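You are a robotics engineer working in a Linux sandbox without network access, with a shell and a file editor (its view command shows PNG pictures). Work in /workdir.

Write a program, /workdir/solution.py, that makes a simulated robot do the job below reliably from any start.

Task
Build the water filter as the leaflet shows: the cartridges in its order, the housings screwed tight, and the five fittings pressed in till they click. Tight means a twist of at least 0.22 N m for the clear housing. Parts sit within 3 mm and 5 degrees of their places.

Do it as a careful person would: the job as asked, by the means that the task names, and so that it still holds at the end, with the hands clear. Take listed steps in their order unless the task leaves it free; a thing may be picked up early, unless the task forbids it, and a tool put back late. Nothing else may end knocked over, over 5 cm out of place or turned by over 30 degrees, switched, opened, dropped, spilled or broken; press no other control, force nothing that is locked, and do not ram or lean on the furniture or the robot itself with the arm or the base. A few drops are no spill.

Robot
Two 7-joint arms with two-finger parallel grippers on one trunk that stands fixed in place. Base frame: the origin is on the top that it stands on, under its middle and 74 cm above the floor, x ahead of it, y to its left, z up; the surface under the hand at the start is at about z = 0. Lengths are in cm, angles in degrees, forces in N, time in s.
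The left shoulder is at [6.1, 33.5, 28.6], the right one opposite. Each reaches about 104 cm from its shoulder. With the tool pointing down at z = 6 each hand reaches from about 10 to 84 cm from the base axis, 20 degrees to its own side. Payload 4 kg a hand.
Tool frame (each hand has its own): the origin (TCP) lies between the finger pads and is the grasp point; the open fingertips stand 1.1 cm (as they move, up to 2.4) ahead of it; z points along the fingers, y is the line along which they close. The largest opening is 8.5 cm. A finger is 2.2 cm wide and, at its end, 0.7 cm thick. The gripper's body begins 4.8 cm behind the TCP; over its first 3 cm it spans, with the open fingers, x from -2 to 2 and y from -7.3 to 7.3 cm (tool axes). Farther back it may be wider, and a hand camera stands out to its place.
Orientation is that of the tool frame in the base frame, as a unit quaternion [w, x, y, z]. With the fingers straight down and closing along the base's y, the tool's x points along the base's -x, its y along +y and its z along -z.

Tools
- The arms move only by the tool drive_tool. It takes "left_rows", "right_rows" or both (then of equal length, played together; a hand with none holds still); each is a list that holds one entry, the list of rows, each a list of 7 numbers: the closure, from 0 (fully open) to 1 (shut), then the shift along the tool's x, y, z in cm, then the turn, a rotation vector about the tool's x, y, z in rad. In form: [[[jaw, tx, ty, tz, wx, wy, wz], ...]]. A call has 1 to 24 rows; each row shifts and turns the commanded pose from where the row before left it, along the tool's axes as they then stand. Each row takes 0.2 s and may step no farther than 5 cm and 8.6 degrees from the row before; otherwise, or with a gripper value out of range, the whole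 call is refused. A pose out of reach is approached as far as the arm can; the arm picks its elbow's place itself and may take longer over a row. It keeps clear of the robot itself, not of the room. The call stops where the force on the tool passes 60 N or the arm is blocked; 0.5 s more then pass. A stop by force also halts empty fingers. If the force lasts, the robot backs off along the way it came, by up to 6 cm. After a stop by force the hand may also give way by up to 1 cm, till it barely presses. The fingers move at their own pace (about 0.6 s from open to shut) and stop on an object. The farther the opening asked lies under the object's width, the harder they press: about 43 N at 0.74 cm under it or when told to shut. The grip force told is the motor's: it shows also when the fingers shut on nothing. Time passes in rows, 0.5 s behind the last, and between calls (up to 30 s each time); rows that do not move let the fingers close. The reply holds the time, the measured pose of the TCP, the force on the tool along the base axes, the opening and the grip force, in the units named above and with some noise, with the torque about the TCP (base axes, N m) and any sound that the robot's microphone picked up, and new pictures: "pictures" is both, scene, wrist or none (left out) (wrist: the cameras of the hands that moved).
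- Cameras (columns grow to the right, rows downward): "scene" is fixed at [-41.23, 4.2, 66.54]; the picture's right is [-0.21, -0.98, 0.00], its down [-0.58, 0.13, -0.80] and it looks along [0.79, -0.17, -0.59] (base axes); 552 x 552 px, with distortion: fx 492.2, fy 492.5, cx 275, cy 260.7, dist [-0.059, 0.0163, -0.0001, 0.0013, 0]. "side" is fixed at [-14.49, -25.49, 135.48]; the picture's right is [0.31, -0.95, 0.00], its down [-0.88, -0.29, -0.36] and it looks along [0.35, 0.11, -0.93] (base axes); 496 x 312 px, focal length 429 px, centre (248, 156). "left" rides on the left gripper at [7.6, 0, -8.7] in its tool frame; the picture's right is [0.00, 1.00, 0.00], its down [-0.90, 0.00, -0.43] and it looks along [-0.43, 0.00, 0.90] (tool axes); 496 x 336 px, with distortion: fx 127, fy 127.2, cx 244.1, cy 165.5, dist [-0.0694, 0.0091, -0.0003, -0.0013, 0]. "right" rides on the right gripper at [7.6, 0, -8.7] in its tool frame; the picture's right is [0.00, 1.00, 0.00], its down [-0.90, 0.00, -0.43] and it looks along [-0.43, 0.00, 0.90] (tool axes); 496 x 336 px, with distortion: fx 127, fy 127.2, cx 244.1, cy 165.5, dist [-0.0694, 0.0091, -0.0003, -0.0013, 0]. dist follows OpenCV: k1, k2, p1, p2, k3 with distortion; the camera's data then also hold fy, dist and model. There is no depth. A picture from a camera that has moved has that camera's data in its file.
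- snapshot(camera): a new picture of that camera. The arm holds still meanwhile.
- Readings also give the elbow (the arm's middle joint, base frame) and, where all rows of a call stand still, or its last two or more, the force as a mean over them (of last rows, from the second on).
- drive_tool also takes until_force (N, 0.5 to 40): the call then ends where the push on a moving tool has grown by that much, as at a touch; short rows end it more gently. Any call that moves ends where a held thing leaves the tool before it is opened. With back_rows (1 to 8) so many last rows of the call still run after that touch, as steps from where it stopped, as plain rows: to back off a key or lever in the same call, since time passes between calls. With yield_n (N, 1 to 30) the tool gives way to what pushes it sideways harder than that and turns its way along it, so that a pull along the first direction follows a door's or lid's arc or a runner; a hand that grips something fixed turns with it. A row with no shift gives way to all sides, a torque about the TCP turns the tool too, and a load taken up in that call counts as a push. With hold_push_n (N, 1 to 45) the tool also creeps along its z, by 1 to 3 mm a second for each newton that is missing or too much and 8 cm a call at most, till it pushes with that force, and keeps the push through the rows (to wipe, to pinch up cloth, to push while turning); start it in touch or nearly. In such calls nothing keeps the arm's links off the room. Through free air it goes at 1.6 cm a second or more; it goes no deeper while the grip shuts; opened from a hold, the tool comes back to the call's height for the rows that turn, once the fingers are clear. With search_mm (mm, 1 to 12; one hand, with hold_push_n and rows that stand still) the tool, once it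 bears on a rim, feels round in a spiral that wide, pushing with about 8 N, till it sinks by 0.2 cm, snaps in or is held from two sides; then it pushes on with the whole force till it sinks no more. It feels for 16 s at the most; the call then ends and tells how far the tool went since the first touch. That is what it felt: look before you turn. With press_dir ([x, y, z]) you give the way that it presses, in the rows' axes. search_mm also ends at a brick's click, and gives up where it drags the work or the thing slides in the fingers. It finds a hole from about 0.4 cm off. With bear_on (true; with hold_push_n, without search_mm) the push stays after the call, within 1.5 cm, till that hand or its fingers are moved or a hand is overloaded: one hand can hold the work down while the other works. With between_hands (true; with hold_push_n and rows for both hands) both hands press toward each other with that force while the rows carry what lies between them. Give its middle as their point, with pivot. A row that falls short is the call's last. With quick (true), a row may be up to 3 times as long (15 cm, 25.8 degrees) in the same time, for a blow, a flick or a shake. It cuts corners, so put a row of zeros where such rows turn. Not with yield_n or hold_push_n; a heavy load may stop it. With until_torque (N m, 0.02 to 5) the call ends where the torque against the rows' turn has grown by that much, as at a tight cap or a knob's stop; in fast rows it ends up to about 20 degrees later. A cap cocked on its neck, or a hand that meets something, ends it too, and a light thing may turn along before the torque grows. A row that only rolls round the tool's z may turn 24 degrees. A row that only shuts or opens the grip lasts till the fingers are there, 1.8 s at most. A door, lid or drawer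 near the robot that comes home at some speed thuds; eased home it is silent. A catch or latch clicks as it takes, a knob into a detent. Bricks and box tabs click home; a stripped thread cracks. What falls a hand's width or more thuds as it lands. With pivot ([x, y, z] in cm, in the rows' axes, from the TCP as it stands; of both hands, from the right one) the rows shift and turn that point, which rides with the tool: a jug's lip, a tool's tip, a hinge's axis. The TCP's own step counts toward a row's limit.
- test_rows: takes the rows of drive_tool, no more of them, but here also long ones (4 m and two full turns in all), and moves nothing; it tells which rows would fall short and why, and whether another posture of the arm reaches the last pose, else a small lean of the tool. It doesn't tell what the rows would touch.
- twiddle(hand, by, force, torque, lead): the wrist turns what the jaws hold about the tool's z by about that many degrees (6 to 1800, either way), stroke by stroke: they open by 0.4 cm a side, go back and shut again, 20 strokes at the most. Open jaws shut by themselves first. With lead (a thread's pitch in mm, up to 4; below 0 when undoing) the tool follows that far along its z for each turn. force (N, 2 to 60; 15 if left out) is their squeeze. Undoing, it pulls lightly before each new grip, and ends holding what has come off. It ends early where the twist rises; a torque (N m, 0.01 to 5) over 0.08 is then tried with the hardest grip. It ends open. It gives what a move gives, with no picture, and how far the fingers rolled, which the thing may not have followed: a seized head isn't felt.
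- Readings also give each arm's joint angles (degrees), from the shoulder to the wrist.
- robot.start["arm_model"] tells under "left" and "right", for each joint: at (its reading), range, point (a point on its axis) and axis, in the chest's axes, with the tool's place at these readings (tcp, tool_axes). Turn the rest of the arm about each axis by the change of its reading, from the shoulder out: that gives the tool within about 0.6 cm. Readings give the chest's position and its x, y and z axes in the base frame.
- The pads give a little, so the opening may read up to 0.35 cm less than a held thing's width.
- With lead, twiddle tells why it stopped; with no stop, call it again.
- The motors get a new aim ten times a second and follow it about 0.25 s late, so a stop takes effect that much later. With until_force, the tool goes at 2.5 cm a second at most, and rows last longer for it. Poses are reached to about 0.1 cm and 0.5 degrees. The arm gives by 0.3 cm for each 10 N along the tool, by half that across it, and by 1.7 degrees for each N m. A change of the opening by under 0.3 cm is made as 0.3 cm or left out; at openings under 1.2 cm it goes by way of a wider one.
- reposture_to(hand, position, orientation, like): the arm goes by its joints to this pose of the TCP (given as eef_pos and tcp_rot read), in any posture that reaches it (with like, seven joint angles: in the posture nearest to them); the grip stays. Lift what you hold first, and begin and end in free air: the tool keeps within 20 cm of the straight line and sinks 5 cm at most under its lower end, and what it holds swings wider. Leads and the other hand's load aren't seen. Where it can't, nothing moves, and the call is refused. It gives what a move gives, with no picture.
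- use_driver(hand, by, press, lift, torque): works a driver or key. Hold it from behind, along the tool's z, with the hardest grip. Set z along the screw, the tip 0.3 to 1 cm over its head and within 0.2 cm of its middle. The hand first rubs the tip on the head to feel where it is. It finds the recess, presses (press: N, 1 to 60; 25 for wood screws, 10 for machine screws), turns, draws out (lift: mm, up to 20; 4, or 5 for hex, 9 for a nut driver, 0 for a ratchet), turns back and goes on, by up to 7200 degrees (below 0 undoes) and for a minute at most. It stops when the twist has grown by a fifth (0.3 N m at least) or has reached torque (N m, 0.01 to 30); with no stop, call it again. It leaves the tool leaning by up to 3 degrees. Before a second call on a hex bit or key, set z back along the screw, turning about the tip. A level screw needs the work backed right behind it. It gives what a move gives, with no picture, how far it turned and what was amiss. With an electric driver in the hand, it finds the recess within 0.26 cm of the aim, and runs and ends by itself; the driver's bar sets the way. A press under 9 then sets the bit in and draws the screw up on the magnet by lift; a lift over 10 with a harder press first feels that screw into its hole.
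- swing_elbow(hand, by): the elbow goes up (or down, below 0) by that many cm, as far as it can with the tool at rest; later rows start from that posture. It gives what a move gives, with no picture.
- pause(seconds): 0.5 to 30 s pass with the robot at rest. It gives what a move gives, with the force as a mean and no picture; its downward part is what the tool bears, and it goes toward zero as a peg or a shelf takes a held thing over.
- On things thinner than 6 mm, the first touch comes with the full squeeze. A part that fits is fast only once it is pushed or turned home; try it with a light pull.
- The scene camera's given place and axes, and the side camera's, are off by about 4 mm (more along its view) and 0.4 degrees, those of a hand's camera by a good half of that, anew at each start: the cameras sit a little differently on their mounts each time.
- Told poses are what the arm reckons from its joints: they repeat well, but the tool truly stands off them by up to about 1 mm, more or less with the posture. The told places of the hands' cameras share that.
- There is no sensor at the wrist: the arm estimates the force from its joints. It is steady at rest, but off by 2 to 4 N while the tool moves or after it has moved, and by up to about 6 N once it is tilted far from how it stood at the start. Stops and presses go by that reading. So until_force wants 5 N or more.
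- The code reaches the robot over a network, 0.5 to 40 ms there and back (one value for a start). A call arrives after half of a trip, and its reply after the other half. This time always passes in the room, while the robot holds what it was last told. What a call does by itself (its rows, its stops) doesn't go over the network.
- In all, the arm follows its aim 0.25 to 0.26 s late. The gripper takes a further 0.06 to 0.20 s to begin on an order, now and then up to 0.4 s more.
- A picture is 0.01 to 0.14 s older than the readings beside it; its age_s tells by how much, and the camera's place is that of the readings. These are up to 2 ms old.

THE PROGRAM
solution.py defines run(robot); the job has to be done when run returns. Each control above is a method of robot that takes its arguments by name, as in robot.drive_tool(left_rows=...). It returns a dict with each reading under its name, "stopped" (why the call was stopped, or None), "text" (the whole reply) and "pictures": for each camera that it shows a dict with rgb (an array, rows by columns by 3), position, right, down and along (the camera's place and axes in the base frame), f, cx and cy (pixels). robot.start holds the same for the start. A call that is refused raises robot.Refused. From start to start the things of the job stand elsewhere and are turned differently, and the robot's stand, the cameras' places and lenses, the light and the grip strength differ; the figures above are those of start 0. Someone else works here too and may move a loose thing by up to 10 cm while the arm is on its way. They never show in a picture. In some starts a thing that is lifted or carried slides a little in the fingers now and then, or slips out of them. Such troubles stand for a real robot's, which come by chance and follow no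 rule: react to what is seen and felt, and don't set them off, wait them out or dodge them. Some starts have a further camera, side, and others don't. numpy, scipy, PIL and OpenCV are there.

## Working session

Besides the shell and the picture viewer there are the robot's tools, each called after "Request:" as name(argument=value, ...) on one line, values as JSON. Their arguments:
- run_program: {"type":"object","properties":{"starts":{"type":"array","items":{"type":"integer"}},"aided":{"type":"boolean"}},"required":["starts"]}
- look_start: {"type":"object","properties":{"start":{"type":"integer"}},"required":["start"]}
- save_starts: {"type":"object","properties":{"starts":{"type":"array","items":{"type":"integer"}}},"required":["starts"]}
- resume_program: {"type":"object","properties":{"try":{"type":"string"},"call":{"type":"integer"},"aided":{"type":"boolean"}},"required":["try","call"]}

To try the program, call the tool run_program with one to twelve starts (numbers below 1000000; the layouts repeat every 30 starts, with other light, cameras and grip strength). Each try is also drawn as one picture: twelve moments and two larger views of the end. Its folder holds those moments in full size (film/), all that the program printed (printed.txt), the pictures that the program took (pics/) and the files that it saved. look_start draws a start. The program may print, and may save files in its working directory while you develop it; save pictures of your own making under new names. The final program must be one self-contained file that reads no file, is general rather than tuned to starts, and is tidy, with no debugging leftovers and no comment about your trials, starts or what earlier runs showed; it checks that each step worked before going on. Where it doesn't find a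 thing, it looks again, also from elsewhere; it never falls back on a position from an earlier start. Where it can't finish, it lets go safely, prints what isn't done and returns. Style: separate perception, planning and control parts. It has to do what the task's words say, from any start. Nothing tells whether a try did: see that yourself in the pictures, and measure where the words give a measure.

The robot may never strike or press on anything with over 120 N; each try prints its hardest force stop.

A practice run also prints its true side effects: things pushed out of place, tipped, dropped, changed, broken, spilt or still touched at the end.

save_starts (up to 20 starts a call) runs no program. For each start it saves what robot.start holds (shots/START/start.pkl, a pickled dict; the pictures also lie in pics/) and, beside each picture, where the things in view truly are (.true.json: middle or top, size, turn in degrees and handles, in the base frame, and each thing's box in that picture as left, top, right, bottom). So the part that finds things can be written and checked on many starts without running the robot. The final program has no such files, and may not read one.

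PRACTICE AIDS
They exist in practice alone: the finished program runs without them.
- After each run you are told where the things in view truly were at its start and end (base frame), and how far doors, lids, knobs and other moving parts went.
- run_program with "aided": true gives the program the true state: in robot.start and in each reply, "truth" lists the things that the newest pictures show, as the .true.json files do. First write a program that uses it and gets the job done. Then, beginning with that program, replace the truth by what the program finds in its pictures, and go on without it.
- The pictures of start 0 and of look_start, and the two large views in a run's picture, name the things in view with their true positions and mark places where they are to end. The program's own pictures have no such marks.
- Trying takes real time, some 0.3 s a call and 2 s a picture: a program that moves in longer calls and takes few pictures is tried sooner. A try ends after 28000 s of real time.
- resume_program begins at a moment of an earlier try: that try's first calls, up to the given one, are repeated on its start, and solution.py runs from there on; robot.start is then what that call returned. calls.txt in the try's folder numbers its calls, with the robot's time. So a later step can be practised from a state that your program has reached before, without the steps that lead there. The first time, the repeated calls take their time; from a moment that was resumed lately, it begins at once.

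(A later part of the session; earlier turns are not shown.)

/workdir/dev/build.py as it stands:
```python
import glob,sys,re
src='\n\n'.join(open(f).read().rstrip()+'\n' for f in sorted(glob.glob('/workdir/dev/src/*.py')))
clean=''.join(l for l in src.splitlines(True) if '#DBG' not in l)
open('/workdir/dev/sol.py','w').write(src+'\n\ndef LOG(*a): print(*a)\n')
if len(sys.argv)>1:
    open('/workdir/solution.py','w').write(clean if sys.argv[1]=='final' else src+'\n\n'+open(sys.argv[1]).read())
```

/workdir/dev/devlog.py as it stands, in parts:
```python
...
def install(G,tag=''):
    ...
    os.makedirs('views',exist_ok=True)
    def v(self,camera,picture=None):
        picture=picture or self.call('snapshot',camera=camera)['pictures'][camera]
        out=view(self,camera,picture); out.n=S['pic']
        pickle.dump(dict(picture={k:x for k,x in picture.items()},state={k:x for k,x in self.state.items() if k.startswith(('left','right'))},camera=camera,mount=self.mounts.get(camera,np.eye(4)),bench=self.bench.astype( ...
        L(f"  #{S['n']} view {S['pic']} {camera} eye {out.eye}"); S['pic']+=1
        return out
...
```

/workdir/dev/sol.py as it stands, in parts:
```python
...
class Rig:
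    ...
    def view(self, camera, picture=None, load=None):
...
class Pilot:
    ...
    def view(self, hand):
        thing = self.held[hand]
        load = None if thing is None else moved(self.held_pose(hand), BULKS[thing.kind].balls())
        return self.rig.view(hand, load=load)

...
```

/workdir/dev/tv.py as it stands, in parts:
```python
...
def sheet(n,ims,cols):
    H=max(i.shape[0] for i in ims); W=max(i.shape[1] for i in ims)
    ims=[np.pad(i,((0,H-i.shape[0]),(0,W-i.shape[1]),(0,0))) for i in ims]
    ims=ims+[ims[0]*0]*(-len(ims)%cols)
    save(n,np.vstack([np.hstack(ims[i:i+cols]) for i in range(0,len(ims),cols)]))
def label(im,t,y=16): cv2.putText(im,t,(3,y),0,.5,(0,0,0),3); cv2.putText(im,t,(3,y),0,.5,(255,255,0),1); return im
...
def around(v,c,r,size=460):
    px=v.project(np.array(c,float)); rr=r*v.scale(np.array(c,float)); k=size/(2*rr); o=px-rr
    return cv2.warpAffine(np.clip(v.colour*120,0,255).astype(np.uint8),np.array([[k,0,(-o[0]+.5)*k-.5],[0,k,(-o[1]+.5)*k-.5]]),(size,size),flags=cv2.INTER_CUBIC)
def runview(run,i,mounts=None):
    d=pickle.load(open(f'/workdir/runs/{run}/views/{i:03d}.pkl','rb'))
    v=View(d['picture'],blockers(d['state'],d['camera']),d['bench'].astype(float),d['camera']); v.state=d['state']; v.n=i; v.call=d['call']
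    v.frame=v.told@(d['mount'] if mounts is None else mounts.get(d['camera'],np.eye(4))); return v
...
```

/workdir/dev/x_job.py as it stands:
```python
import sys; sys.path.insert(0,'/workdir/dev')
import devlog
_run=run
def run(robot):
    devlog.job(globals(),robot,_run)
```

```bash
cd /workdir/dev; python3 - <<'E'
s=open('devlog.py').read()
s=s.replace("def v(self,camera,picture=None):","def v(self,camera,picture=None,load=None):").replace("out=view(self,camera,picture);","out=view(self,camera,picture,load);").replace("call=S['n']),open(f\"views","call=S['n'],load=load),open(f\"views")
open('devlog.py','w').write(s)
E
grep -n "load" devlog.py | head; cat tv.py | head -60; python3 build.py x_job.py; nproc; free -g
```

```text
22:    def v(self,camera,picture=None,load=None):
24:        out=view(self,camera,picture,load); out.n=S['pic']
25:        pickle.dump(dict(picture={k:x for k,x in picture.items()},state={k:x for k,x in self.state.items() if k.startswith(('left','right'))},camera=camera,mount=self.mounts.get(camera,np.eye(4)),bench=self.bench.astype(np.float32),call=S['n'],load=load),open(f"views/{S['pic']:03d}.pkl",'wb'))
50:    S=install(G); L=G['LOG']; opts=json.load(open('/workdir/dev/opts.json'))
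66:        c=pickle.load(open(f,'rb')); S['n']=c['n']; L('resumed',f)
import pickle,numpy as np,cv2,time,json,glob
import sol
from sol import *
np.set_printoptions(precision=2,suppress=True,linewidth=200)
def load(s): return pickle.load(open(f'/workdir/shots/{s}/start.pkl','rb'))
D0=load(0)
ARMS={h:Arm(D0['arm_model'][h],np.array(D0['chest position'])) for h in HANDS}
BENCH0=np.c_[box_points((0,-50),(56,50),2.),np.zeros(28*50)]
def toolpose(d,h):
    q=d[h+'_tcp_rot']; return pose(d[h+'_eef_pos'],Rotation.from_quat([*q[1:],q[0]]).as_matrix())
def blockers(d,cam):
    out=[MAST_FOOT,MAST_POLE]
    for h in HANDS:
        q=np.radians(d[h+'_joint angles']); w=min(8.5,d[h+'_gripper_width'])
        hb=hand_balls(w) if h!=cam else np.concatenate([finger_balls(w),PALM])
        out+=[ARMS[h].column,ARMS[h].link_balls(q),moved(toolpose(d,h),hb)]
    return np.concatenate(out)
def startviews(s):
    d=load(s); return {c:View(p,blockers(d,c),BENCH0,c) for c,p in d['pictures'].items()}
def capview(n,cam):
    d=pickle.load(open(f'/workdir/cap/{n}.pkl','rb')); return View(d,blockers(d,cam),BENCH0,cam)
def show(v,k=1,gain=120):
    return np.ascontiguousarray(cv2.resize(np.clip(v.colour*gain,0,255).astype(np.uint8),None,fx=k,fy=k,interpolation=cv2.INTER_CUBIC))
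def masked(v,k=1):
    im=show(v,k); m=cv2.resize((v.depth<900).astype(np.uint8),None,fx=3*k,fy=3*k,interpolation=cv2.INTER_NEAREST)[:im.shape[0],:im.shape[1]]>0
    im[m]=im[m]*0.6+np.array([0,90,0]); return im
def draw(im,v,shape,at,k=1,col=(255,255,0),o=(0,0)):
    p=apply(at,shape.edges(apply(inverse(at),v.eye),0.25)[0])
    for q in (v.project(p[v.sees(p)])-o+.5)*k-.5: cv2.circle(im,(int(round(q[0])),int(round(q[1]))),0 if k<4 else 1,col,-1)
    return im
def crop(v,shape,at,size=400,pad=1.3,extra=()):
    px=v.project(apply(at,shape.hull)); c=(px.max(0)+px.min(0))/2; r=min(np.ptp(px,axis=0).max()/2*pad+3,200); k=size/(2*r); o=c-r
    im=cv2.warpAffine(np.clip(v.colour*120,0,255).astype(np.uint8),np.array([[k,0,(-o[0]+.5)*k-.5],[0,k,(-o[1]+.5)*k-.5]]),(size,size),flags=cv2.INTER_CUBIC)
    for a,col in extra: draw(im,v,shape,a,k,col,o)
    return draw(im,v,shape,at,k,o=o)
def save(n,im): cv2.imwrite(f'/workdir/v/{n}.png',im[:,:,::-1])
def sheet(n,ims,cols):
    H=max(i.shape[0] for i in ims); W=max(i.shape[1] for i in ims)
    ims=[np.pad(i,((0,H-i.shape[0]),(0,W-i.shape[1]),(0,0))) for i in ims]
    ims=ims+[ims[0]*0]*(-len(ims)%cols)
    save(n,np.vstack([np.hstack(ims[i:i+cols]) for i in range(0,len(ims),cols)]))
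def label(im,t,y=16): cv2.putText(im,t,(3,y),0,.5,(0,0,0),3); cv2.putText(im,t,(3,y),0,.5,(255,255,0),1); return im
def truth(s):
    th={}
    for f in glob.glob(f'/workdir/shots/{s%30}/pics/*.true.json'):
        for t in json.load(open(f))['things']: th[(t['name'],tuple(t['centre']))]=t
    return list(th.values())
def mounted(n,cam,mount):
    v=capview(n,cam); v.frame=v.told@mount; return v
def around(v,c,r,size=460):
    px=v.project(np.array(c,float)); rr=r*v.scale(np.array(c,float)); k=size/(2*rr); o=px-rr
    return cv2.warpAffine(np.clip(v.colour*120,0,255).astype(np.uint8),np.array([[k,0,(-o[0]+.5)*k-.5],[0,k,(-o[1]+.5)*k-.5]]),(size,size),flags=cv2.INTER_CUBIC)
def runview(run,i,mounts=None):
    d=pickle.load(open(f'/workdir/runs/{run}/views/{i:03d}.pkl','rb'))
    v=View(d['picture'],blockers(d['state'],d['camera']),d['bench'].astype(float),d['camera']); v.state=d['state']; v.n=i; v.call=d['call']
    v.frame=v.told@(d['mount'] if mounts is None else mounts.get(d['camera'],np.eye(4))); return v
def runviews(run): return [runview(run,i) for i in range(len(glob.glob(f'/workdir/runs/{run}/views/*.pkl')))]
def ortho(views,at,z=0,low=(-62,-38),high=(62,48),cell=.2):
    xs,ys=np.meshgrid(np.arange(low[0],high[0],cell),np.arange(high[1],low[1],-cell)); P=apply(at,np.stack([xs,ys,xs*0+z],-1).reshape(-1,3))
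    tot=0;W=0
2
               total        used        free      shared  buff/cache   available
Mem:               3           0           3           0           0           3
Swap:              0           0           0
```

Request:
run_program(starts=[0,2])

```text
start 0: the program ran to its end; ended at 1260 s after 635 calls; force stops 1, the hardest at 60 N; side effects: none; picture: runs/023_start0/film.png
truly, at the start (base frame, cm): red seal middle [23.8, 14.5, 1.9], turned -37.0 degrees; core tube middle [10.1, 3.0, 5.6], turned -28.0 degrees; white cartridge middle [14.6, 24.6, 3.6], turned 178.0 degrees; grey collar middle [26.6, -25.9, 0.6], turned -165.0 degrees; red seal middle [31.0, 9.1, 1.9], turned -37.0 degrees; core tube middle [12.5, 7.6, 5.6], turned -28.0 degrees; black cartridge middle [3.8, -12.0, 3.6], turned -74.0 degrees; grey collar middle [36.0, -50.5, 0.6], turned 177.0 degrees; red seal middle [38.2, 3.8, 1.9], turned -37.0 degrees; core tube middle [15.0, 12.2, 5.6], turned -28.0 degrees; orange cartridge middle [24.1, 26.3, 3.6], turned 155.0 degrees; grey collar middle [41.9, -46.9, 0.6], turned 145.0 degrees; clear housing middle [55.1, -37.0, 2.9], turned -141.0 degrees; clear housing middle [30.1, -37.5, 2.9], turned -3.0 degrees; clear housing middle [65.2, -41.7, 2.9], turned -169.0 degrees; pressure gauge middle [21.1, -19.4, 1.8], turned -1.0 degrees
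truly, at the end (base frame, cm): red seal middle [32.4, -13.9, 3.1], turned -122.0 degrees; core tube middle [10.1, 3.0, 5.6], turned -28.0 degrees; white cartridge middle [14.6, 24.6, 3.6], turned 178.0 degrees; grey collar middle [26.6, -25.9, 0.6], turned -165.0 degrees; red seal middle [26.3, -7.7, 3.1], turned -54.0 degrees; core tube middle [12.5, 7.6, 5.6], turned -28.0 degrees; black cartridge middle [3.8, -12.0, 3.6], turned -74.0 degrees; red seal middle [32.4, -13.9, 3.6], turned -109.0 degrees; core tube middle [15.0, 12.2, 5.6], turned -28.0 degrees; orange cartridge middle [24.1, 26.3, 3.6], turned 155.0 degrees; grey collar middle [41.9, -46.9, 0.6], turned 145.0 degrees; clear housing middle [55.1, -37.0, 2.9], turned -141.0 degrees; clear housing middle [30.1, -37.5, 2.9], turned -3.0 degrees; clear housing middle [65.2, -41.7, 2.9], turned -169.0 degrees; pressure gauge middle [21.1, -19.4, 1.8], turned -1.0 degrees; blue hose connector middle [45.6, -35.1, 1.1], turned -142.0 degrees
[139] the seal of socket 2: it isn't on its seat
[143] the seal of socket 2: no grip is free
[205] the seal of socket 2: it isn't on its seat
[273] the seal of socket 3: the part is no longer where it was
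[308] the seal of socket 3: it can't be found
[340] the seal of socket 3: it can't be found
[372] the seal of socket 3: it can't be found
[409] the seal of socket 3: it can't be found
[443] the seal of socket 3: it can't be found
[478] the seal of socket 3: it can't be found
[510] the seal of socket 3: it can't be found
[543] the seal of socket 3: it can't be found
[576] the seal of socket 3: it can't be found
[599] the seal of socket 3: the left arm was stopped on its way: stopped in row 7 (left hand): the arm was blocked (forearm on something outside); the commanded pose is now the measured one
[635] the seal of socket 3: it can't be found
[635] Stopped: the seal of socket 3 could not be put in.
[635] Not done: the seal of socket 3, the tube of socket 1, the tube of socket 2, the tube of socket 3, the white cartridge of socket 1, the black cartridge of socket 2, the orange cartridge of socket 3, the collar of socket 1, the collar of socket 2, the collar of socket 3, the housing of socket 1, the housing of socket 2, the housing of socket 3, the plug, the gauge, the connector, the tap, the knob.

start 2: the program ran to its end; ended at 1076 s after 540 calls; force stops 0; side effects: none; picture: runs/023_start2/film.png
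truly, at the start (base frame, cm): red seal middle [36.3, 41.8, 1.9], turned -90.0 degrees; core tube middle [17.4, 47.4, 5.6], turned -98.0 degrees; white cartridge middle [9.5, 41.8, 3.6], turned 107.0 degrees; grey collar middle [14.9, -11.0, 0.6], turned 119.0 degrees; red seal middle [36.4, 32.8, 1.9], turned -90.0 degrees; core tube middle [22.5, 46.7, 5.6], turned -98.0 degrees; black cartridge middle [5.9, 19.9, 3.6], turned -108.0 degrees; grey collar middle [45.8, -5.6, 0.6], turned 17.0 degrees; red seal middle [36.5, 23.9, 1.9], turned -90.0 degrees; core tube middle [27.7, 46.0, 5.6], turned -98.0 degrees; orange cartridge middle [42.2, 49.7, 3.6], turned 72.0 degrees; grey collar middle [-0.7, 11.5, 0.6], turned 30.0 degrees; clear housing middle [4.2, -16.5, 2.9], turned -149.0 degrees; clear housing middle [44.3, -19.8, 2.9], turned -71.0 degrees; clear housing middle [17.1, -32.2, 2.9], turned 98.0 degrees; pressure gauge middle [45.2, 11.6, 1.8], turned -123.0 degrees
truly, at the end (base frame, cm): red seal middle [23.3, 17.0, 3.1], turned -59.0 degrees; core tube middle [17.4, 47.4, 5.6], turned -98.0 degrees; white cartridge middle [9.5, 41.8, 3.6], turned 107.0 degrees; grey collar middle [14.9, -11.0, 0.6], turned 119.0 degrees; red seal middle [28.8, 30.9, 2.3], turned 12.0 degrees; core tube middle [22.5, 46.7, 5.6], turned -98.0 degrees; black cartridge middle [5.9, 19.9, 3.6], turned -108.0 degrees; grey collar middle [45.8, -5.6, 0.6], turned 17.0 degrees; red seal middle [23.3, 25.8, 3.1], turned -82.0 degrees; core tube middle [27.7, 46.0, 5.6], turned -98.0 degrees; orange cartridge middle [42.2, 49.7, 3.6], turned 72.0 degrees; grey collar middle [-0.7, 11.5, 0.6], turned 30.0 degrees; clear housing middle [4.2, -16.5, 2.9], turned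 -149.0 degrees; clear housing middle [44.3, -19.8, 2.9], turned -71.0 degrees; clear housing middle [17.1, -32.2, 2.9], turned 98.0 degrees; pressure gauge middle [45.2, 11.6, 1.8], turned -123.0 degrees
[152] the seal of socket 3: the part slipped as it was lifted
[167] the seal of socket 3: the left arm was stopped on its way: stopped in row 2 (left hand): the held thing left the tool; the commanded pose is now the measured one
[212] the seal of socket 3: it can't be found
[247] the seal of socket 3: it can't be found
[286] the seal of socket 3: it can't be found
[318] the seal of socket 3: the part is no longer where it was
[357] the seal of socket 3: it can't be found
[388] the seal of socket 3: the right arm was stopped on its way: stopped in row 20 (right hand): the arm was blocked (upper arm on something outside); the commanded pose is now the measured one
[425] the seal of socket 3: it can't be found
[465] the seal of socket 3: it can't be found
[503] the seal of socket 3: it can't be found
[540] the seal of socket 3: it can't be found
[540] Stopped: the seal of socket 3 could not be put in.
[540] Not done: the seal of socket 3, the tube of socket 1, the tube of socket 2, the tube of socket 3, the white cartridge of socket 1, the black cartridge of socket 2, the orange cartridge of socket 3, the collar of socket 1, the collar of socket 2, the collar of socket 3, the housing of socket 1, the housing of socket 2, the housing of socket 3, the plug, the gauge, the connector, the tap, the knob.
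```

```bash
cd /workdir/runs/023_start0; awk '/^SEAT 0/,/^SEAT 2/' log.txt | cut -c1-210 | grep -v "path cost" | head -190
```

```text
SEAT 0 the seal of socket 1 call 38 t 77 cpu 21
  #39 drive l n8  t81 p[38.66, 10.22, 7.57] F[0.3, -0.1, 0.9] M0.08 w2.21 q[71, 42, 55, 115, -47, 48, 131]  
  #40 view 21 left eye [34.95  3.43 16.66]
    locate seal score 0.69 newest 0.62 lean 0 at [31.02  9.14  1.85] moved [-0.01 -0.07  0.  ]
  #41 drive l n3  t82 p[29.03, 11.11, 8.48] F[0.3, 3.0, 0.6] M0.08 w2.21 q[83, 32, 54, 130, -43, 39, 137]  
  #42 view 22 left eye [23.67  5.48 17.57]
    locate seal score 0.72 newest 0.73 lean 0 at [31.07  9.1   1.85] moved [ 0.05 -0.04  0.  ]
    take seal left cost 4.8 pitch 0 width 0.65 open 2.2 via None
  #43 drive l n1  t83 p[29.15, 11.05, 8.13] F[0.5, 0.3, 0.4] M0.12 w2.21 q[82, 32, 53, 130, -44, 38, 139]  
  #44 drive l n6 {'until_force': 8.0} t85 p[29.09, 11.06, 5.3] F[-0.4, -0.1, 1.0] M0.08 w2.21 q[78, 36, 48, 131, -50, 35, 144]  
  #45 drive l n5 {'until_force': 8.0} t87 p[29.17, 10.99, 4.13] F[0.6, 2.0, 1.6] M0.06 w2.21 q[76, 37, 46, 131, -53, 33, 146]  
  #46 drive l n1  t88 p[29.16, 10.99, 4.13] F[0.6, 2.0, 1.5] M0.06 w0.68 q[76, 37, 46, 131, -53, 33, 146]  
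    grasp width 0.68 of 0.65 error [ 0.02 -0.06 -0.04] force [0.6 2.  1.5] grip 42.1
  #47 drive l n4  t89 p[29.15, 10.97, 8.64] F[-0.9, 1.3, -0.5] M-0.06 w0.65 q[83, 32, 55, 129, -42, 40, 137]  
  #48 drive l n3  t91 p[27.56, 0.07, 10.62] F[0.4, 0.4, 0.6] M-0.02 w0.65 q[93, 35, 52, 114, -37, 49, 130]  
  #49 view 23 left eye [20.96 -4.02 19.69]
  #50 drive l n3  t92 p[33.63, -10.63, 10.55] F[0.4, 0.7, 0.5] M0.01 w0.65 q[86, 47, 49, 90, -39, 62, 124]  
  #51 view 24 left eye [ 27.08 -14.66  19.67]
    in hand 0.00 free 0.00 change [-0.  0.  0.] pitch -0.0 width 0.65
    manifold support 0.72 moved [ 0.05 -0.01] 0.01
  #52 drive l n3  t94 p[25.48, -5.24, 9.35] F[-0.8, 0.2, 0.8] M0.08 w0.65 q[95, 39, 49, 109, -39, 50, 130]  
  #53 view 25 left eye [18.54 -8.47 18.48]
    in hand 0.00 free 0.00 change [-0. -0. -0.] pitch 0.0 width 0.65
    manifold support 0.69 moved [-0.01 -0.01] 0.01
    manifold support 0.71 moved [0.01 0.01] -0.00
    mouth support 0.86 off axis [ 0.01 -0.01] singles [-0.01  0.02]0.92 [ 0.01 -0.02]0.89 [ 0.   -0.02]0.76
  #54 drive l n1  t95 p[25.49, -5.18, 8.75] F[0.5, 1.4, 2.0] M0.1 w0.65 q[95, 40, 48, 109, -39, 50, 130]  
  #55 drive l n2 {'until_force': 7.0} t96 p[25.41, -5.26, 8.23] F[0.2, 1.1, 2.2] M0.13 w0.65 q[94, 41, 48, 109, -40, 49, 130]  
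  #56 drive l n1 {'until_force': 7.0} t97 p[25.4, -5.16, 7.76] F[-1.0, -0.3, 2.7] M0.14 w0.65 q[94, 41, 47, 109, -40, 48, 131]  
    lined up [-0.04  0.07  5.22] lean 0.3
  #57 drive l n7 {'until_force': 7.0} t99 p[25.46, -5.3, 6.8] F[0.6, 0.2, 2.1] M0.06 w0.65 q[93, 42, 46, 109, -41, 47, 132]  
    entered False [ 0.02 -0.08  4.26] force [0.6 0.2 2.1]
    down [ 0.02 -0.09  4.26] force [0.6 0.2 2.1] tips 4.34
  #58 drive l n1  t100 p[25.46, -5.3, 6.8] F[0.4, 0.3, 2.0] M0.06 w2.28 q[93, 42, 46, 109, -41, 47, 132]  
  #59 drive l n3  t101 p[25.46, -5.29, 11.2] F[0.2, 1.1, 0.5] M0.1 w2.28 q[96, 38, 51, 107, -37, 53, 128]  
  #60 drive l n2  t102 p[26.6, -7.67, 14.24] F[-1.4, 1.3, -0.3] M0.05 w5.27 q[94, 36, 48, 100, -32, 58, 138]  
  #61 drive l n1  t103 p[26.57, -7.79, 13.92] F[-1.1, 0.7, 0.2] M-0.06 w5.27 q[94, 37, 48, 100, -32, 58, 137]  
  #62 drive l n11 {'until_force': 8.0} t105 p[26.52, -7.65, 8.83] F[1.9, -0.4, 2.2] M0.08 w5.27 q[91, 41, 44, 103, -36, 51, 141]  
  #63 drive l n5 {'until_force': 8.0} t107 p[26.59, -7.67, 7.65] F[0.3, 0.2, 1.1] M0.1 w5.27 q[91, 42, 43, 104, -37, 49, 142]  
  #64 drive l n14 {'until_force': 7.0} t109 p[26.56, -7.71, 6.64] F[0.9, 0.9, 2.3] M0.04 w5.27 q[90, 43, 42, 104, -38, 48, 142] stopped in row 9 (left hand): the force on the tool changed by as much as was aske
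    press push 0 short 1.27 clicks 0
  #65 drive l n1  t110 p[26.56, -7.79, 6.49] F[-1.2, 1.0, 9.2] M0.04 w5.3 q[90, 43, 41, 104, -38, 47, 142]  
    press push 7 short 1.12 clicks 0
  #66 drive l n1  t111 p[26.57, -7.78, 6.08] F[-1.7, 1.8, 9.4] M0.04 w5.3 q[89, 44, 41, 104, -38, 47, 142]  
    press push 7 short 0.71 clicks 0
  #67 drive l n1  t112 p[26.58, -7.82, 5.8] F[-1.4, 3.3, 12.2] M0.06 w5.37 q[89, 44, 41, 104, -38, 47, 143]  
    press push 10 short 0.43 clicks 0
  #68 drive l n1  t112 p[26.58, -7.82, 5.32] F[-1.3, 1.5, 12.8] M0.06 w5.3 q[89, 44, 40, 104, -39, 46, 143]  
    press push 10 short -0.05 clicks 0
  #69 drive l n1  t113 p[26.58, -7.86, 5.29] F[-2.6, 3.0, 21.2] M0.05 w5.41 q[89, 44, 40, 104, -38, 46, 142]  
    press push 19 short -0.08 clicks 0
  #70 drive l n1  t114 p[26.58, -7.87, 5.27] F[-4.5, 4.1, 28.7] M0.0 w5.47 q[89, 45, 40, 104, -38, 47, 142]  
    press push 26 short -0.10 clicks 0
  #71 drive l n1  t115 p[26.57, -7.87, 5.25] F[-5.8, 5.1, 37.2] M0.03 w5.47 q[89, 45, 40, 104, -38, 47, 142]  
    press push 35 short -0.12 clicks 0
  #72 drive l n1  t116 p[26.58, -7.91, 5.22] F[-6.5, 6.0, 44.0] M0.05 w5.58 q[89, 45, 40, 103, -38, 47, 141]  
    press push 42 short -0.15 clicks 0
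  #73 drive l n1  t117 p[26.58, -7.95, 5.19] F[-8.2, 7.1, 51.6] M0.04 w5.64 q[89, 45, 40, 103, -37, 48, 141]  
    press push 49 short -0.18 clicks 0
  #74 drive l n1  t118 p[26.51, -7.62, 7.18] F[0.2, 0.9, 0.5] M0.05 w5.2 q[90, 42, 42, 104, -37, 48, 142] stopped in row 1 (left hand): the held thing left the tool; the commanded pose is now the measured one S
  #75 drive l n5  t119 p[26.57, -7.67, 14.31] F[0.8, 0.5, 0.6] M-0.04 w5.2 q[94, 36, 47, 100, -30, 57, 136]  
  #76 drive l n12  t122 p[26.5, -6.96, 14.27] F[-0.3, 0.8, 1.4] M0.1 w5.2 q[104, 37, 66, 114, -55, 53, 72]  
  #77 drive l n1  t123 p[26.51, -7.04, 14.01] F[0.9, -0.1, 0.3] M0.13 w5.2 q[104, 37, 66, 114, -55, 52, 72]  
  #78 drive l n11 {'until_force': 8.0} t126 p[26.53, -8.1, 8.86] F[0.4, -0.3, 2.1] M0.06 w5.2 q[99, 43, 59, 115, -63, 48, 78]  
  #79 drive l n5 {'until_force': 8.0} t127 p[26.69, -8.41, 7.86] F[0.3, 0.6, 2.4] M-0.01 w5.2 q[98, 44, 58, 115, -65, 47, 79]  
  #80 drive l n14 {'until_force': 7.0} t130 p[26.7, -8.43, 5.52] F[-1.1, -1.1, 2.6] M0.14 w5.24 q[97, 46, 56, 116, -70, 45, 82] stopped in row 14 (left hand): the force on the tool changed by as much as was ask
    press push 0 short -0.03 clicks 0
  #81 drive l n1  t131 p[26.71, -8.43, 5.48] F[-1.9, 0.7, 10.0] M0.1 w5.24 q[97, 46, 55, 116, -70, 45, 83]  
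    press push 7 short -0.07 clicks 0
  #82 drive l n1  t132 p[26.71, -8.44, 5.45] F[-3.3, 3.3, 10.5] M0.06 w5.37 q[97, 46, 55, 116, -70, 45, 82]  
    press push 8 short -0.10 clicks 0
  #83 drive l n1  t133 p[26.73, -8.45, 5.41] F[-3.9, 7.4, 29.2] M0.02 w5.47 q[97, 46, 55, 116, -70, 45, 82]  
    press push 27 short -0.14 clicks 0
  #84 drive l n1  t133 p[26.71, -8.45, 7.79] F[0.6, 0.9, 1.0] M-0.03 w5.2 q[99, 44, 58, 115, -65, 47, 79] stopped in row 1 (left hand): the held thing left the tool; the commanded pose is now the measured one S
  #85 drive l n5  t135 p[26.55, -7.01, 14.35] F[0.2, -1.2, 0.3] M-0.05 w5.2 q[104, 36, 66, 114, -54, 52, 72]  
  #86 drive l n2  t136 p[33.01, -3.12, 9.71] F[-0.1, -0.9, 0.8] M0.05 w5.2 q[90, 47, 61, 104, -48, 60, 80]  
  #87 view 26 left eye [ 33.16 -10.99  18.77]
    manifold support 0.82 moved [-0.05  0.02] 0.04
    inspect seal score 0.31 off [ 0.08 -0.01  0.  ] lean 0.0
  #88 pause r n0 {'seconds': 0.5} t137 p[32.02, -48.94, 16.71] F[1.0, 0.2, 0.4] M-0.02 w8.53 q[-53, 13, -26, 123, 8, 46, 52]  
SEAT 1 the seal of socket 2 call 88 t 137 cpu 23
  #89 drive l n11  t141 p[34.02, 33.47, 37.98] F[-0.7, 1.3, 2.6] M0.07 w5.2 q[106, 14, 127, 99, -11, 90, 112]  
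  #90 drive r n15  t144 p[26.62, 7.51, 7.69] F[0.9, -1.4, 1.2] M-0.02 w2.24 q[44, 40, -29, 102, 27, 44, -26]  
  #91 view 27 right eye [30.37 13.82 16.28]
    locate seal score 0.81 newest 0.73 lean 0 at [23.71 14.55  1.85] moved [-0.09  0.03  0.  ]
  #92 drive r n2  t146 p[25.7, 12.53, 8.39] F[1.0, -1.6, 0.4] M-0.12 w2.24 q[51, 43, -26, 93, 23, 49, -40]  
  #93 view 28 right eye [31.   17.65 16.96]
    locate seal score 0.79 newest 0.70 lean 0 at [23.7  14.56  1.85] moved [-0.01  0.01  0.  ]
    take seal right cost 4.8 pitch 0 width 0.65 open 2.2 via None
  #94 drive r n1  t148 p[25.58, 12.64, 8.11] F[1.0, -1.4, 0.5] M-0.1 w2.24 q[51, 43, -25, 94, 23, 49, -41]  
  #95 drive r n6 {'until_force': 8.0} t149 p[25.64, 12.6, 5.37] F[0.3, -1.7, 1.3] M-0.01 w2.24 q[52, 46, -24, 94, 24, 46, -41]  
  #96 drive r n6 {'until_force': 8.0} t151 p[25.68, 12.56, 4.05] F[0.6, -1.2, 2.5] M0.04 w2.24 q[52, 47, -23, 95, 24, 43, -42]  
  #97 drive r n1  t152 p[25.59, 12.58, 4.06] F[0.4, -1.3, 2.4] M-0.03 w0.65 q[52, 47, -23, 95, 25, 43, -42]  
    grasp width 0.65 of 0.65 error [-0.06 -0.02  0.03] force [ 0.4 -1.3  2.4] grip 41.9
  #98 drive r n4  t154 p[25.67, 12.58, 8.64] F[0.8, -2.4, -0.3] M-0.17 w0.65 q[51, 42, -25, 93, 22, 49, -40]  
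  #99 drive r n8  t156 p[27.97, -7.85, 10.45] F[2.7, -1.8, 1.2] M0.0 w0.65 q[36, 23, -16, 124, 12, 34, -61]  
  #100 view 29 right eye [35.31 -8.01 19.07]
  #101 drive r n5  t158 p[31.46, -13.03, 13.01] F[0.6, -0.7, -0.3] M-0.01 w0.65 q[7, 28, -19, 115, -12, 52, -47]  
  #102 view 30 right eye [ 40.11 -18.17  18.15]
    in hand 0.47 free 0.62 change [-0.11  0.    0.14] pitch -4.2 width 0.65
    manifold support 0.75 moved [-0.1   0.01] -0.21
  #103 drive r n3  t159 p[31.1, -16.05, 9.23] F[1.6, -1.3, 0.3] M-0.02 w0.65 q[30, 22, -6, 130, 5, 29, -76]  
  #104 view 31 right eye [ 36.98 -20.42  17.87]
    in hand 0.56 free 0.70 change [-0.09  0.    0.07] pitch -2.3 width 0.65
    manifold support 0.74 moved [ 0.05 -0.03] 0.07
    manifold support 0.73 moved [-0.03  0.03] -0.07
    mouth support 0.82 off axis [0.01 0.01] singles [-0.02  0.02]0.90 [ 0.03 -0.01]0.91 [-0.   -0.08]0.82
  #105 drive r n1  t160 p[30.98, -16.0, 8.67] F[2.0, -0.5, 1.2] M-0.03 w0.65 q[30, 22, -6, 131, 5, 27, -76]  
  #106 drive r n2 {'until_force': 7.0} t161 p[31.03, -15.99, 8.14] F[1.3, -1.6, 0.7] M0.09 w0.65 q[30, 23, -5, 131, 5, 26, -76]  
  #107 drive r n1 {'until_force': 7.0} t162 p[31.14, -15.99, 7.7] F[0.7, -1.6, 0.4] M-0.04 w0.65 q[30, 24, -5, 131, 5, 25, -76]  
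    lined up [0.08 0.02 5.24] lean 0.1
  #108 drive r n6 {'until_force': 7.0} t163 p[31.03, -16.04, 6.83] F[0.9, -1.4, 0.8] M0.0 w0.65 q[30, 25, -5, 132, 6, 23, -76]  
    entered False [-0.03 -0.03  4.37] force [ 0.9 -1.4  0.8]
    down [-0.02 -0.03  4.37] force [ 0.9 -1.4  0.8] tips 4.37
  #109 drive r n1  t164 p[31.03, -16.04, 6.82] F[0.5, -1.0, 0.9] M-0.05 w2.28 q[30, 25, -5, 132, 6, 23, -76]  
  #110 drive r n3  t165 p[30.96, -15.99, 11.23] F[0.7, -0.8, 0.5] M0.04 w2.28 q[29, 18, -6, 129, 4, 33, -74]  
  #111 drive r n1  t167 p[32.75, -13.84, 14.17] F[1.7, -0.8, 0.7] M-0.09 w5.27 q[30, 17, -7, 122, 3, 41, -75]  
  #112 drive r n1  t167 p[32.71, -13.85, 13.88] F[1.4, -1.5, 0.7] M0.11 w5.27 q[30, 18, -7, 122, 3, 41, -74]  
  #113 drive r n11 {'until_force': 8.0} t170 p[32.7, -13.84, 8.78] F[1.2, -1.2, 1.0] M0.02 w5.27 q[32, 24, -5, 126, 4, 30, -76]  
  #114 drive r n5 {'until_force': 8.0} t172 p[32.71, -13.83, 7.69] F[0.8, -0.9, 1.2] M0.07 w5.27 q[32, 26, -5, 126, 5, 28, -77]  
  #115 drive r n14 {'until_force': 7.0} t175 p[32.76, -13.79, 5.44] F[1.9, 0.0, 1.9] M0.04 w5.3 q[33, 29, -4, 128, 5, 23, -77] stopped in row 14 (right hand): the force on the tool changed by as much as was ask
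    press push 0 short 0.07 clicks 0
  #116 drive r n1  t176 p[32.81, -13.75, 5.41] F[2.5, 0.6, 1.0] M-0.06 w5.58 q[33, 30, -4, 127, 5, 24, -77]  
    press push -1 short 0.04 clicks 0
  #117 drive r n1  t178 p[32.64, -13.94, 4.86] F[-1.2, -2.4, 9.7] M0.02 w5.75 q[32, 30, -4, 128, 5, 22, -77]  
    press push 8 short -0.51 clicks 0
  #118 drive r n1  t179 p[32.68, -13.9, 4.76] F[1.3, -1.6, 1.9] M-0.1 w5.75 q[32, 30, -4, 128, 5, 22, -76] stops so far: 1, the hardest at 60 N | stopped in row 1 (right hand): the force on the tool passed its 
  #119 drive r n1  t180 p[32.65, -13.94, 7.77] F[1.3, -1.3, -0.5] M-0.12 w5.17 q[32, 26, -5, 127, 4, 28, -76] stops so far: 1, the hardest at 60 N | stopped in row 1 (right hand): the held thing left the tool; 
  #120 drive r n5  t181 p[32.71, -13.83, 14.33] F[2.1, -1.0, -0.8] M-0.13 w5.17 q[31, 17, -6, 122, 2, 41, -74] stops so far: 1, the hardest at 60 N 
  #121 drive r n11  t184 p[32.76, -13.84, 14.17] F[0.8, -1.4, 0.1] M-0.14 w5.17 q[14, 20, -27, 121, 13, 43, 5] stops so far: 1, the hardest at 60 N 
  #122 drive r n1  t185 p[32.64, -13.86, 13.9] F[1.3, -2.5, 1.1] M0.0 w5.17 q[14, 20, -27, 122, 13, 42, 5] stops so far: 1, the hardest at 60 N 
  #123 drive r n11 {'until_force': 8.0} t188 p[32.85, -13.79, 8.82] F[0.8, -1.3, 1.4] M-0.03 w5.17 q[19, 26, -22, 125, 19, 32, -1] stops so far: 1, the hardest at 60 N 
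  #124 drive r n5 {'until_force': 8.0} t189 p[32.71, -13.75, 7.62] F[0.0, -0.7, 1.8] M-0.07 w5.17 q[20, 28, -21, 126, 20, 29, -2] stops so far: 1, the hardest at 60 N 
  #125 drive r n14 {'until_force': 7.0} t191 p[32.71, -13.81, 6.65] F[0.6, -0.4, 3.2] M0.05 w5.17 q[21, 29, -19, 127, 21, 27, -3] stops so far: 1, the hardest at 60 N | stopped in row 8 (right hand): the force 
    press push 0 short 1.28 clicks 0
  #126 drive r n1  t192 p[32.86, -13.8, 6.46] F[2.4, -2.1, 8.4] M-0.01 w5.24 q[22, 29, -19, 126, 22, 27, -4] stops so far: 1, the hardest at 60 N 
    press push 5 short 1.09 clicks 0
  #127 drive r n1  t193 p[32.87, -13.8, 6.41] F[0.7, -3.2, 18.3] M-0.06 w5.37 q[22, 29, -18, 127, 22, 26, -4] stops so far: 1, the hardest at 60 N 
    press push 15 short 1.04 clicks 0
  #128 drive r n1  t194 p[32.99, -13.74, 5.98] F[3.9, -2.8, 17.5] M0.03 w5.44 q[22, 30, -18, 127, 22, 26, -4] stops so far: 1, the hardest at 60 N 
    press push 14 short 0.61 clicks 0
  #129 drive r n1  t194 p[33.04, -13.74, 5.86] F[2.2, -3.9, 25.1] M0.12 w5.47 q[21, 30, -19, 127, 22, 25, -3] stops so far: 1, the hardest at 60 N 
    press push 22 short 0.49 clicks 0
  #130 drive r n1  t195 p[32.99, -13.66, 5.72] F[0.8, -5.3, 34.5] M0.2 w5.68 q[20, 31, -19, 127, 22, 25, -3] stops so far: 1, the hardest at 60 N 
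    press push 31 short 0.35 clicks 0
  #131 drive r n1  t196 p[32.95, -13.64, 5.56] F[-1.3, -4.5, 41.2] M0.22 w5.85 q[20, 31, -20, 127, 22, 24, -2] stops so far: 1, the hardest at 60 N 
    press push 38 short 0.19 clicks 0
  #132 drive r n1  t196 p[32.58, -13.7, 7.67] F[0.5, -2.2, 2.1] M-0.1 w5.17 q[20, 28, -21, 126, 20, 30, -2] stops so far: 1, the hardest at 60 N | stopped in row 1 (right hand): the held thing left the tool; th
  #133 drive r n5  t198 p[32.73, -13.75, 14.28] F[0.3, -0.8, 0.4] M-0.24 w5.17 q[15, 19, -26, 121, 13, 42, 5] stops so far: 1, the hardest at 60 N 
  #134 drive r n2  t199 p[35.99, -20.96, 9.67] F[-0.1, -1.7, 0.8] M-0.06 w5.17 q[3, 25, -24, 126, 18, 33, 20] stops so far: 1, the hardest at 60 N 
  #135 view 32 right eye [ 39.71 -14.62  18.25]
    manifold support 0.64 moved [-0.2  -0.12] 0.11
    inspect seal score 0.16 off [-0.6   0.12  0.  ] lean 0.0
  #136 drive r n3  t201 p[27.33, -12.9, 13.55] F[1.9, -1.3, 1.7] M-0.16 w5.17 q[24, 30, -21, 110, 6, 63, 12] stops so far: 1, the hardest at 60 N 
  #137 view 33 right eye [33.45 -5.23 19.1 ]
    manifold support 0.66 moved [-0.03 -0.03] 0.08
    inspect seal score 0.15 off [-0.21 -0.24  0.  ] lean 0.0
  #138 drive r n3  t202 p[35.79, -21.03, 11.32] F[1.4, -1.3, 0.8] M-0.21 w5.17 q[7, 21, -18, 125, 11, 36, 27] stops so far: 1, the hardest at 60 N 
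  #139 view 34 right eye [ 39.62 -14.76  19.87]
PRINT the seal of socket 2: it isn't on its seat
  #140 drive r n1  t204 p[36.1, -20.88, 12.22] F[2.2, -1.7, 0.2] M-0.28 w5.17 q[7, 20, -19, 124, 11, 37, 27] stops so far: 1, the hardest at 60 N 
  #141 view 35 right eye [ 39.83 -14.55  20.77]
  #142 drive r n5  t205 p[32.53, -14.23, 14.45] F[-0.3, -1.4, -0.9] M-0.36 w5.17 q[33, 29, -21, 110, 26, 64, 20] stops so far: 1, the hardest at 60 N 
  #143 view 36 right eye [32.6  -4.21 19.61]
    locate seal score 0.26 newest 0.24 lean 0 at [ 32.29 -13.66   4.62] moved [-0.14  0.14 -0.  ]
PRINT the seal of socket 2: no grip is free
  #144 drive r n5  t208 p[33.91, -33.62, 24.06] F[1.7, -0.6, 0.9] M0.01 w5.17 q[-16, 1, -14, 119, 0, 60, 92] stops so far: 1, the hardest at 60 N 
  #145 drive l n9  t210 p[37.25, 11.54, 7.67] F[-1.7, 1.5, 0.8] M-0.06 w2.21 q[82, 55, 78, 119, -62, 65, 57] stops so far: 1, the hardest at 60 N 
  #146 view 37 left eye [44.13  7.62 16.74]
    locate seal score 0.68 newest 0.61 lean 0 at [38.32  3.63  1.85] moved [ 0.06 -0.18  0.  ]
  #147 drive l n3  t212 p[36.42, 1.73, 8.43] F[0.1, 0.3, 0.1] M0.01 w2.21 q[89, 56, 75, 108, -60, 68, 54] stops so far: 1, the hardest at 60 N 
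  #148 view 38 left eye [42.13 -3.69 17.58]
    locate seal score 0.66 newest 0.64 lean 0 at [38.34  3.68  1.85] moved [0.01 0.05 0.  ]
    take seal left cost 4.8 pitch 0 width 0.65 open 2.2 via None
  #149 drive l n1  t213 p[36.33, 1.69, 8.2] F[1.2, 0.0, -0.5] M0.04 w2.21 q[89, 56, 75, 108, -60, 68, 54] stops so far: 1, the hardest at 60 N 
  #150 drive l n6 {'until_force': 8.0} t215 p[36.43, 1.75, 5.28] F[0.7, 0.4, 2.5] M0.12 w2.21 q[88, 59, 72, 109, -63, 65, 55] stops so far: 1, the hardest at 60 N 
  #151 drive l n5 {'until_force': 8.0} t216 p[36.39, 1.78, 4.05] F[-0.4, -0.4, 0.4] M0.09 w2.21 q[87, 60, 71, 110, -66, 64, 57] stops so far: 1, the hardest at 60 N 
  #152 drive l n1  t218 p[36.39, 1.75, 4.06] F[0.9, -0.3, 0.1] M0.03 w0.65 q[87, 60, 71, 110, -66, 64, 57] stops so far: 1, the hardest at 60 N 
    grasp width 0.65 of 0.65 error [-0.01 -0.01  0.03] force [ 0.9 -0.3  0.1] grip 41.9
  #153 drive l n4  t220 p[36.4, 1.64, 8.59] F[-0.4, 0.3, 0.9] M0.06 w0.65 q[89, 56, 75, 108, -60, 68, 53] stops so far: 1, the hardest at 60 N 
  #154 drive l n2  t222 p[35.42, -6.62, 10.6] F[-0.8, 1.5, 0.5] M0.08 w0.65 q[92, 56, 73, 95, -57, 73, 53] stops so far: 1, the hardest at 60 N 
  #155 view 39 left eye [ 39.48 -13.31  19.76]
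  #156 drive l n8  t224 p[29.47, -6.57, 10.58] F[1.4, -1.1, -1.0] M0.04 w0.65 q[97, 47, 63, 102, -48, 62, 104] stops so far: 1, the hardest at 60 N 
  #157 view 40 left eye [ 25.76 -13.36  19.7 ]
    in hand 0.00 free 0.00 change [0. 0. 0.] pitch -0.0 width 0.65
    manifold support 0.76 moved [0.09 0.02] 0.10
  #158 drive r n11  t227 p[12.85, -72.93, 24.05] F[1.9, -1.5, 1.8] M-0.02 w5.17 q[-64, 17, 21, 100, -7, 64, 98] stops so far: 1, the hardest at 60 N 
  #159 drive l n2  t229 p[30.15, -12.26, 9.35] F[-0.6, 0.5, 0.5] M-0.03 w0.65 q[94, 52, 59, 91, -49, 65, 103] stops so far: 1, the hardest at 60 N 
  #160 view 41 left eye [ 25.79 -18.64  18.42]
    in hand 0.00 free 0.00 change [ 0. -0. -0.] pitch -0.0 width 0.65
```

```bash
cd /workdir/dev; sed -i 's/^def runview(run,i,mounts=None):/def runview(run,i,mounts=None):/' tv.py; cat > t20.py <<'E'
from tv import *
import sys
run=sys.argv[1]; c=[float(x) for x in sys.argv[2].split(',')]; r=float(sys.argv[3])
ims=[label(around(runview(run,int(i)),c,r,380),i) for i in sys.argv[4:]]
sheet('a',ims,min(4,len(ims)))
E
python3 t20.py 023_start0 32.4,-13.9,4 6 29 30 31 32 33 34 35 36
```

```text
(no output)
```

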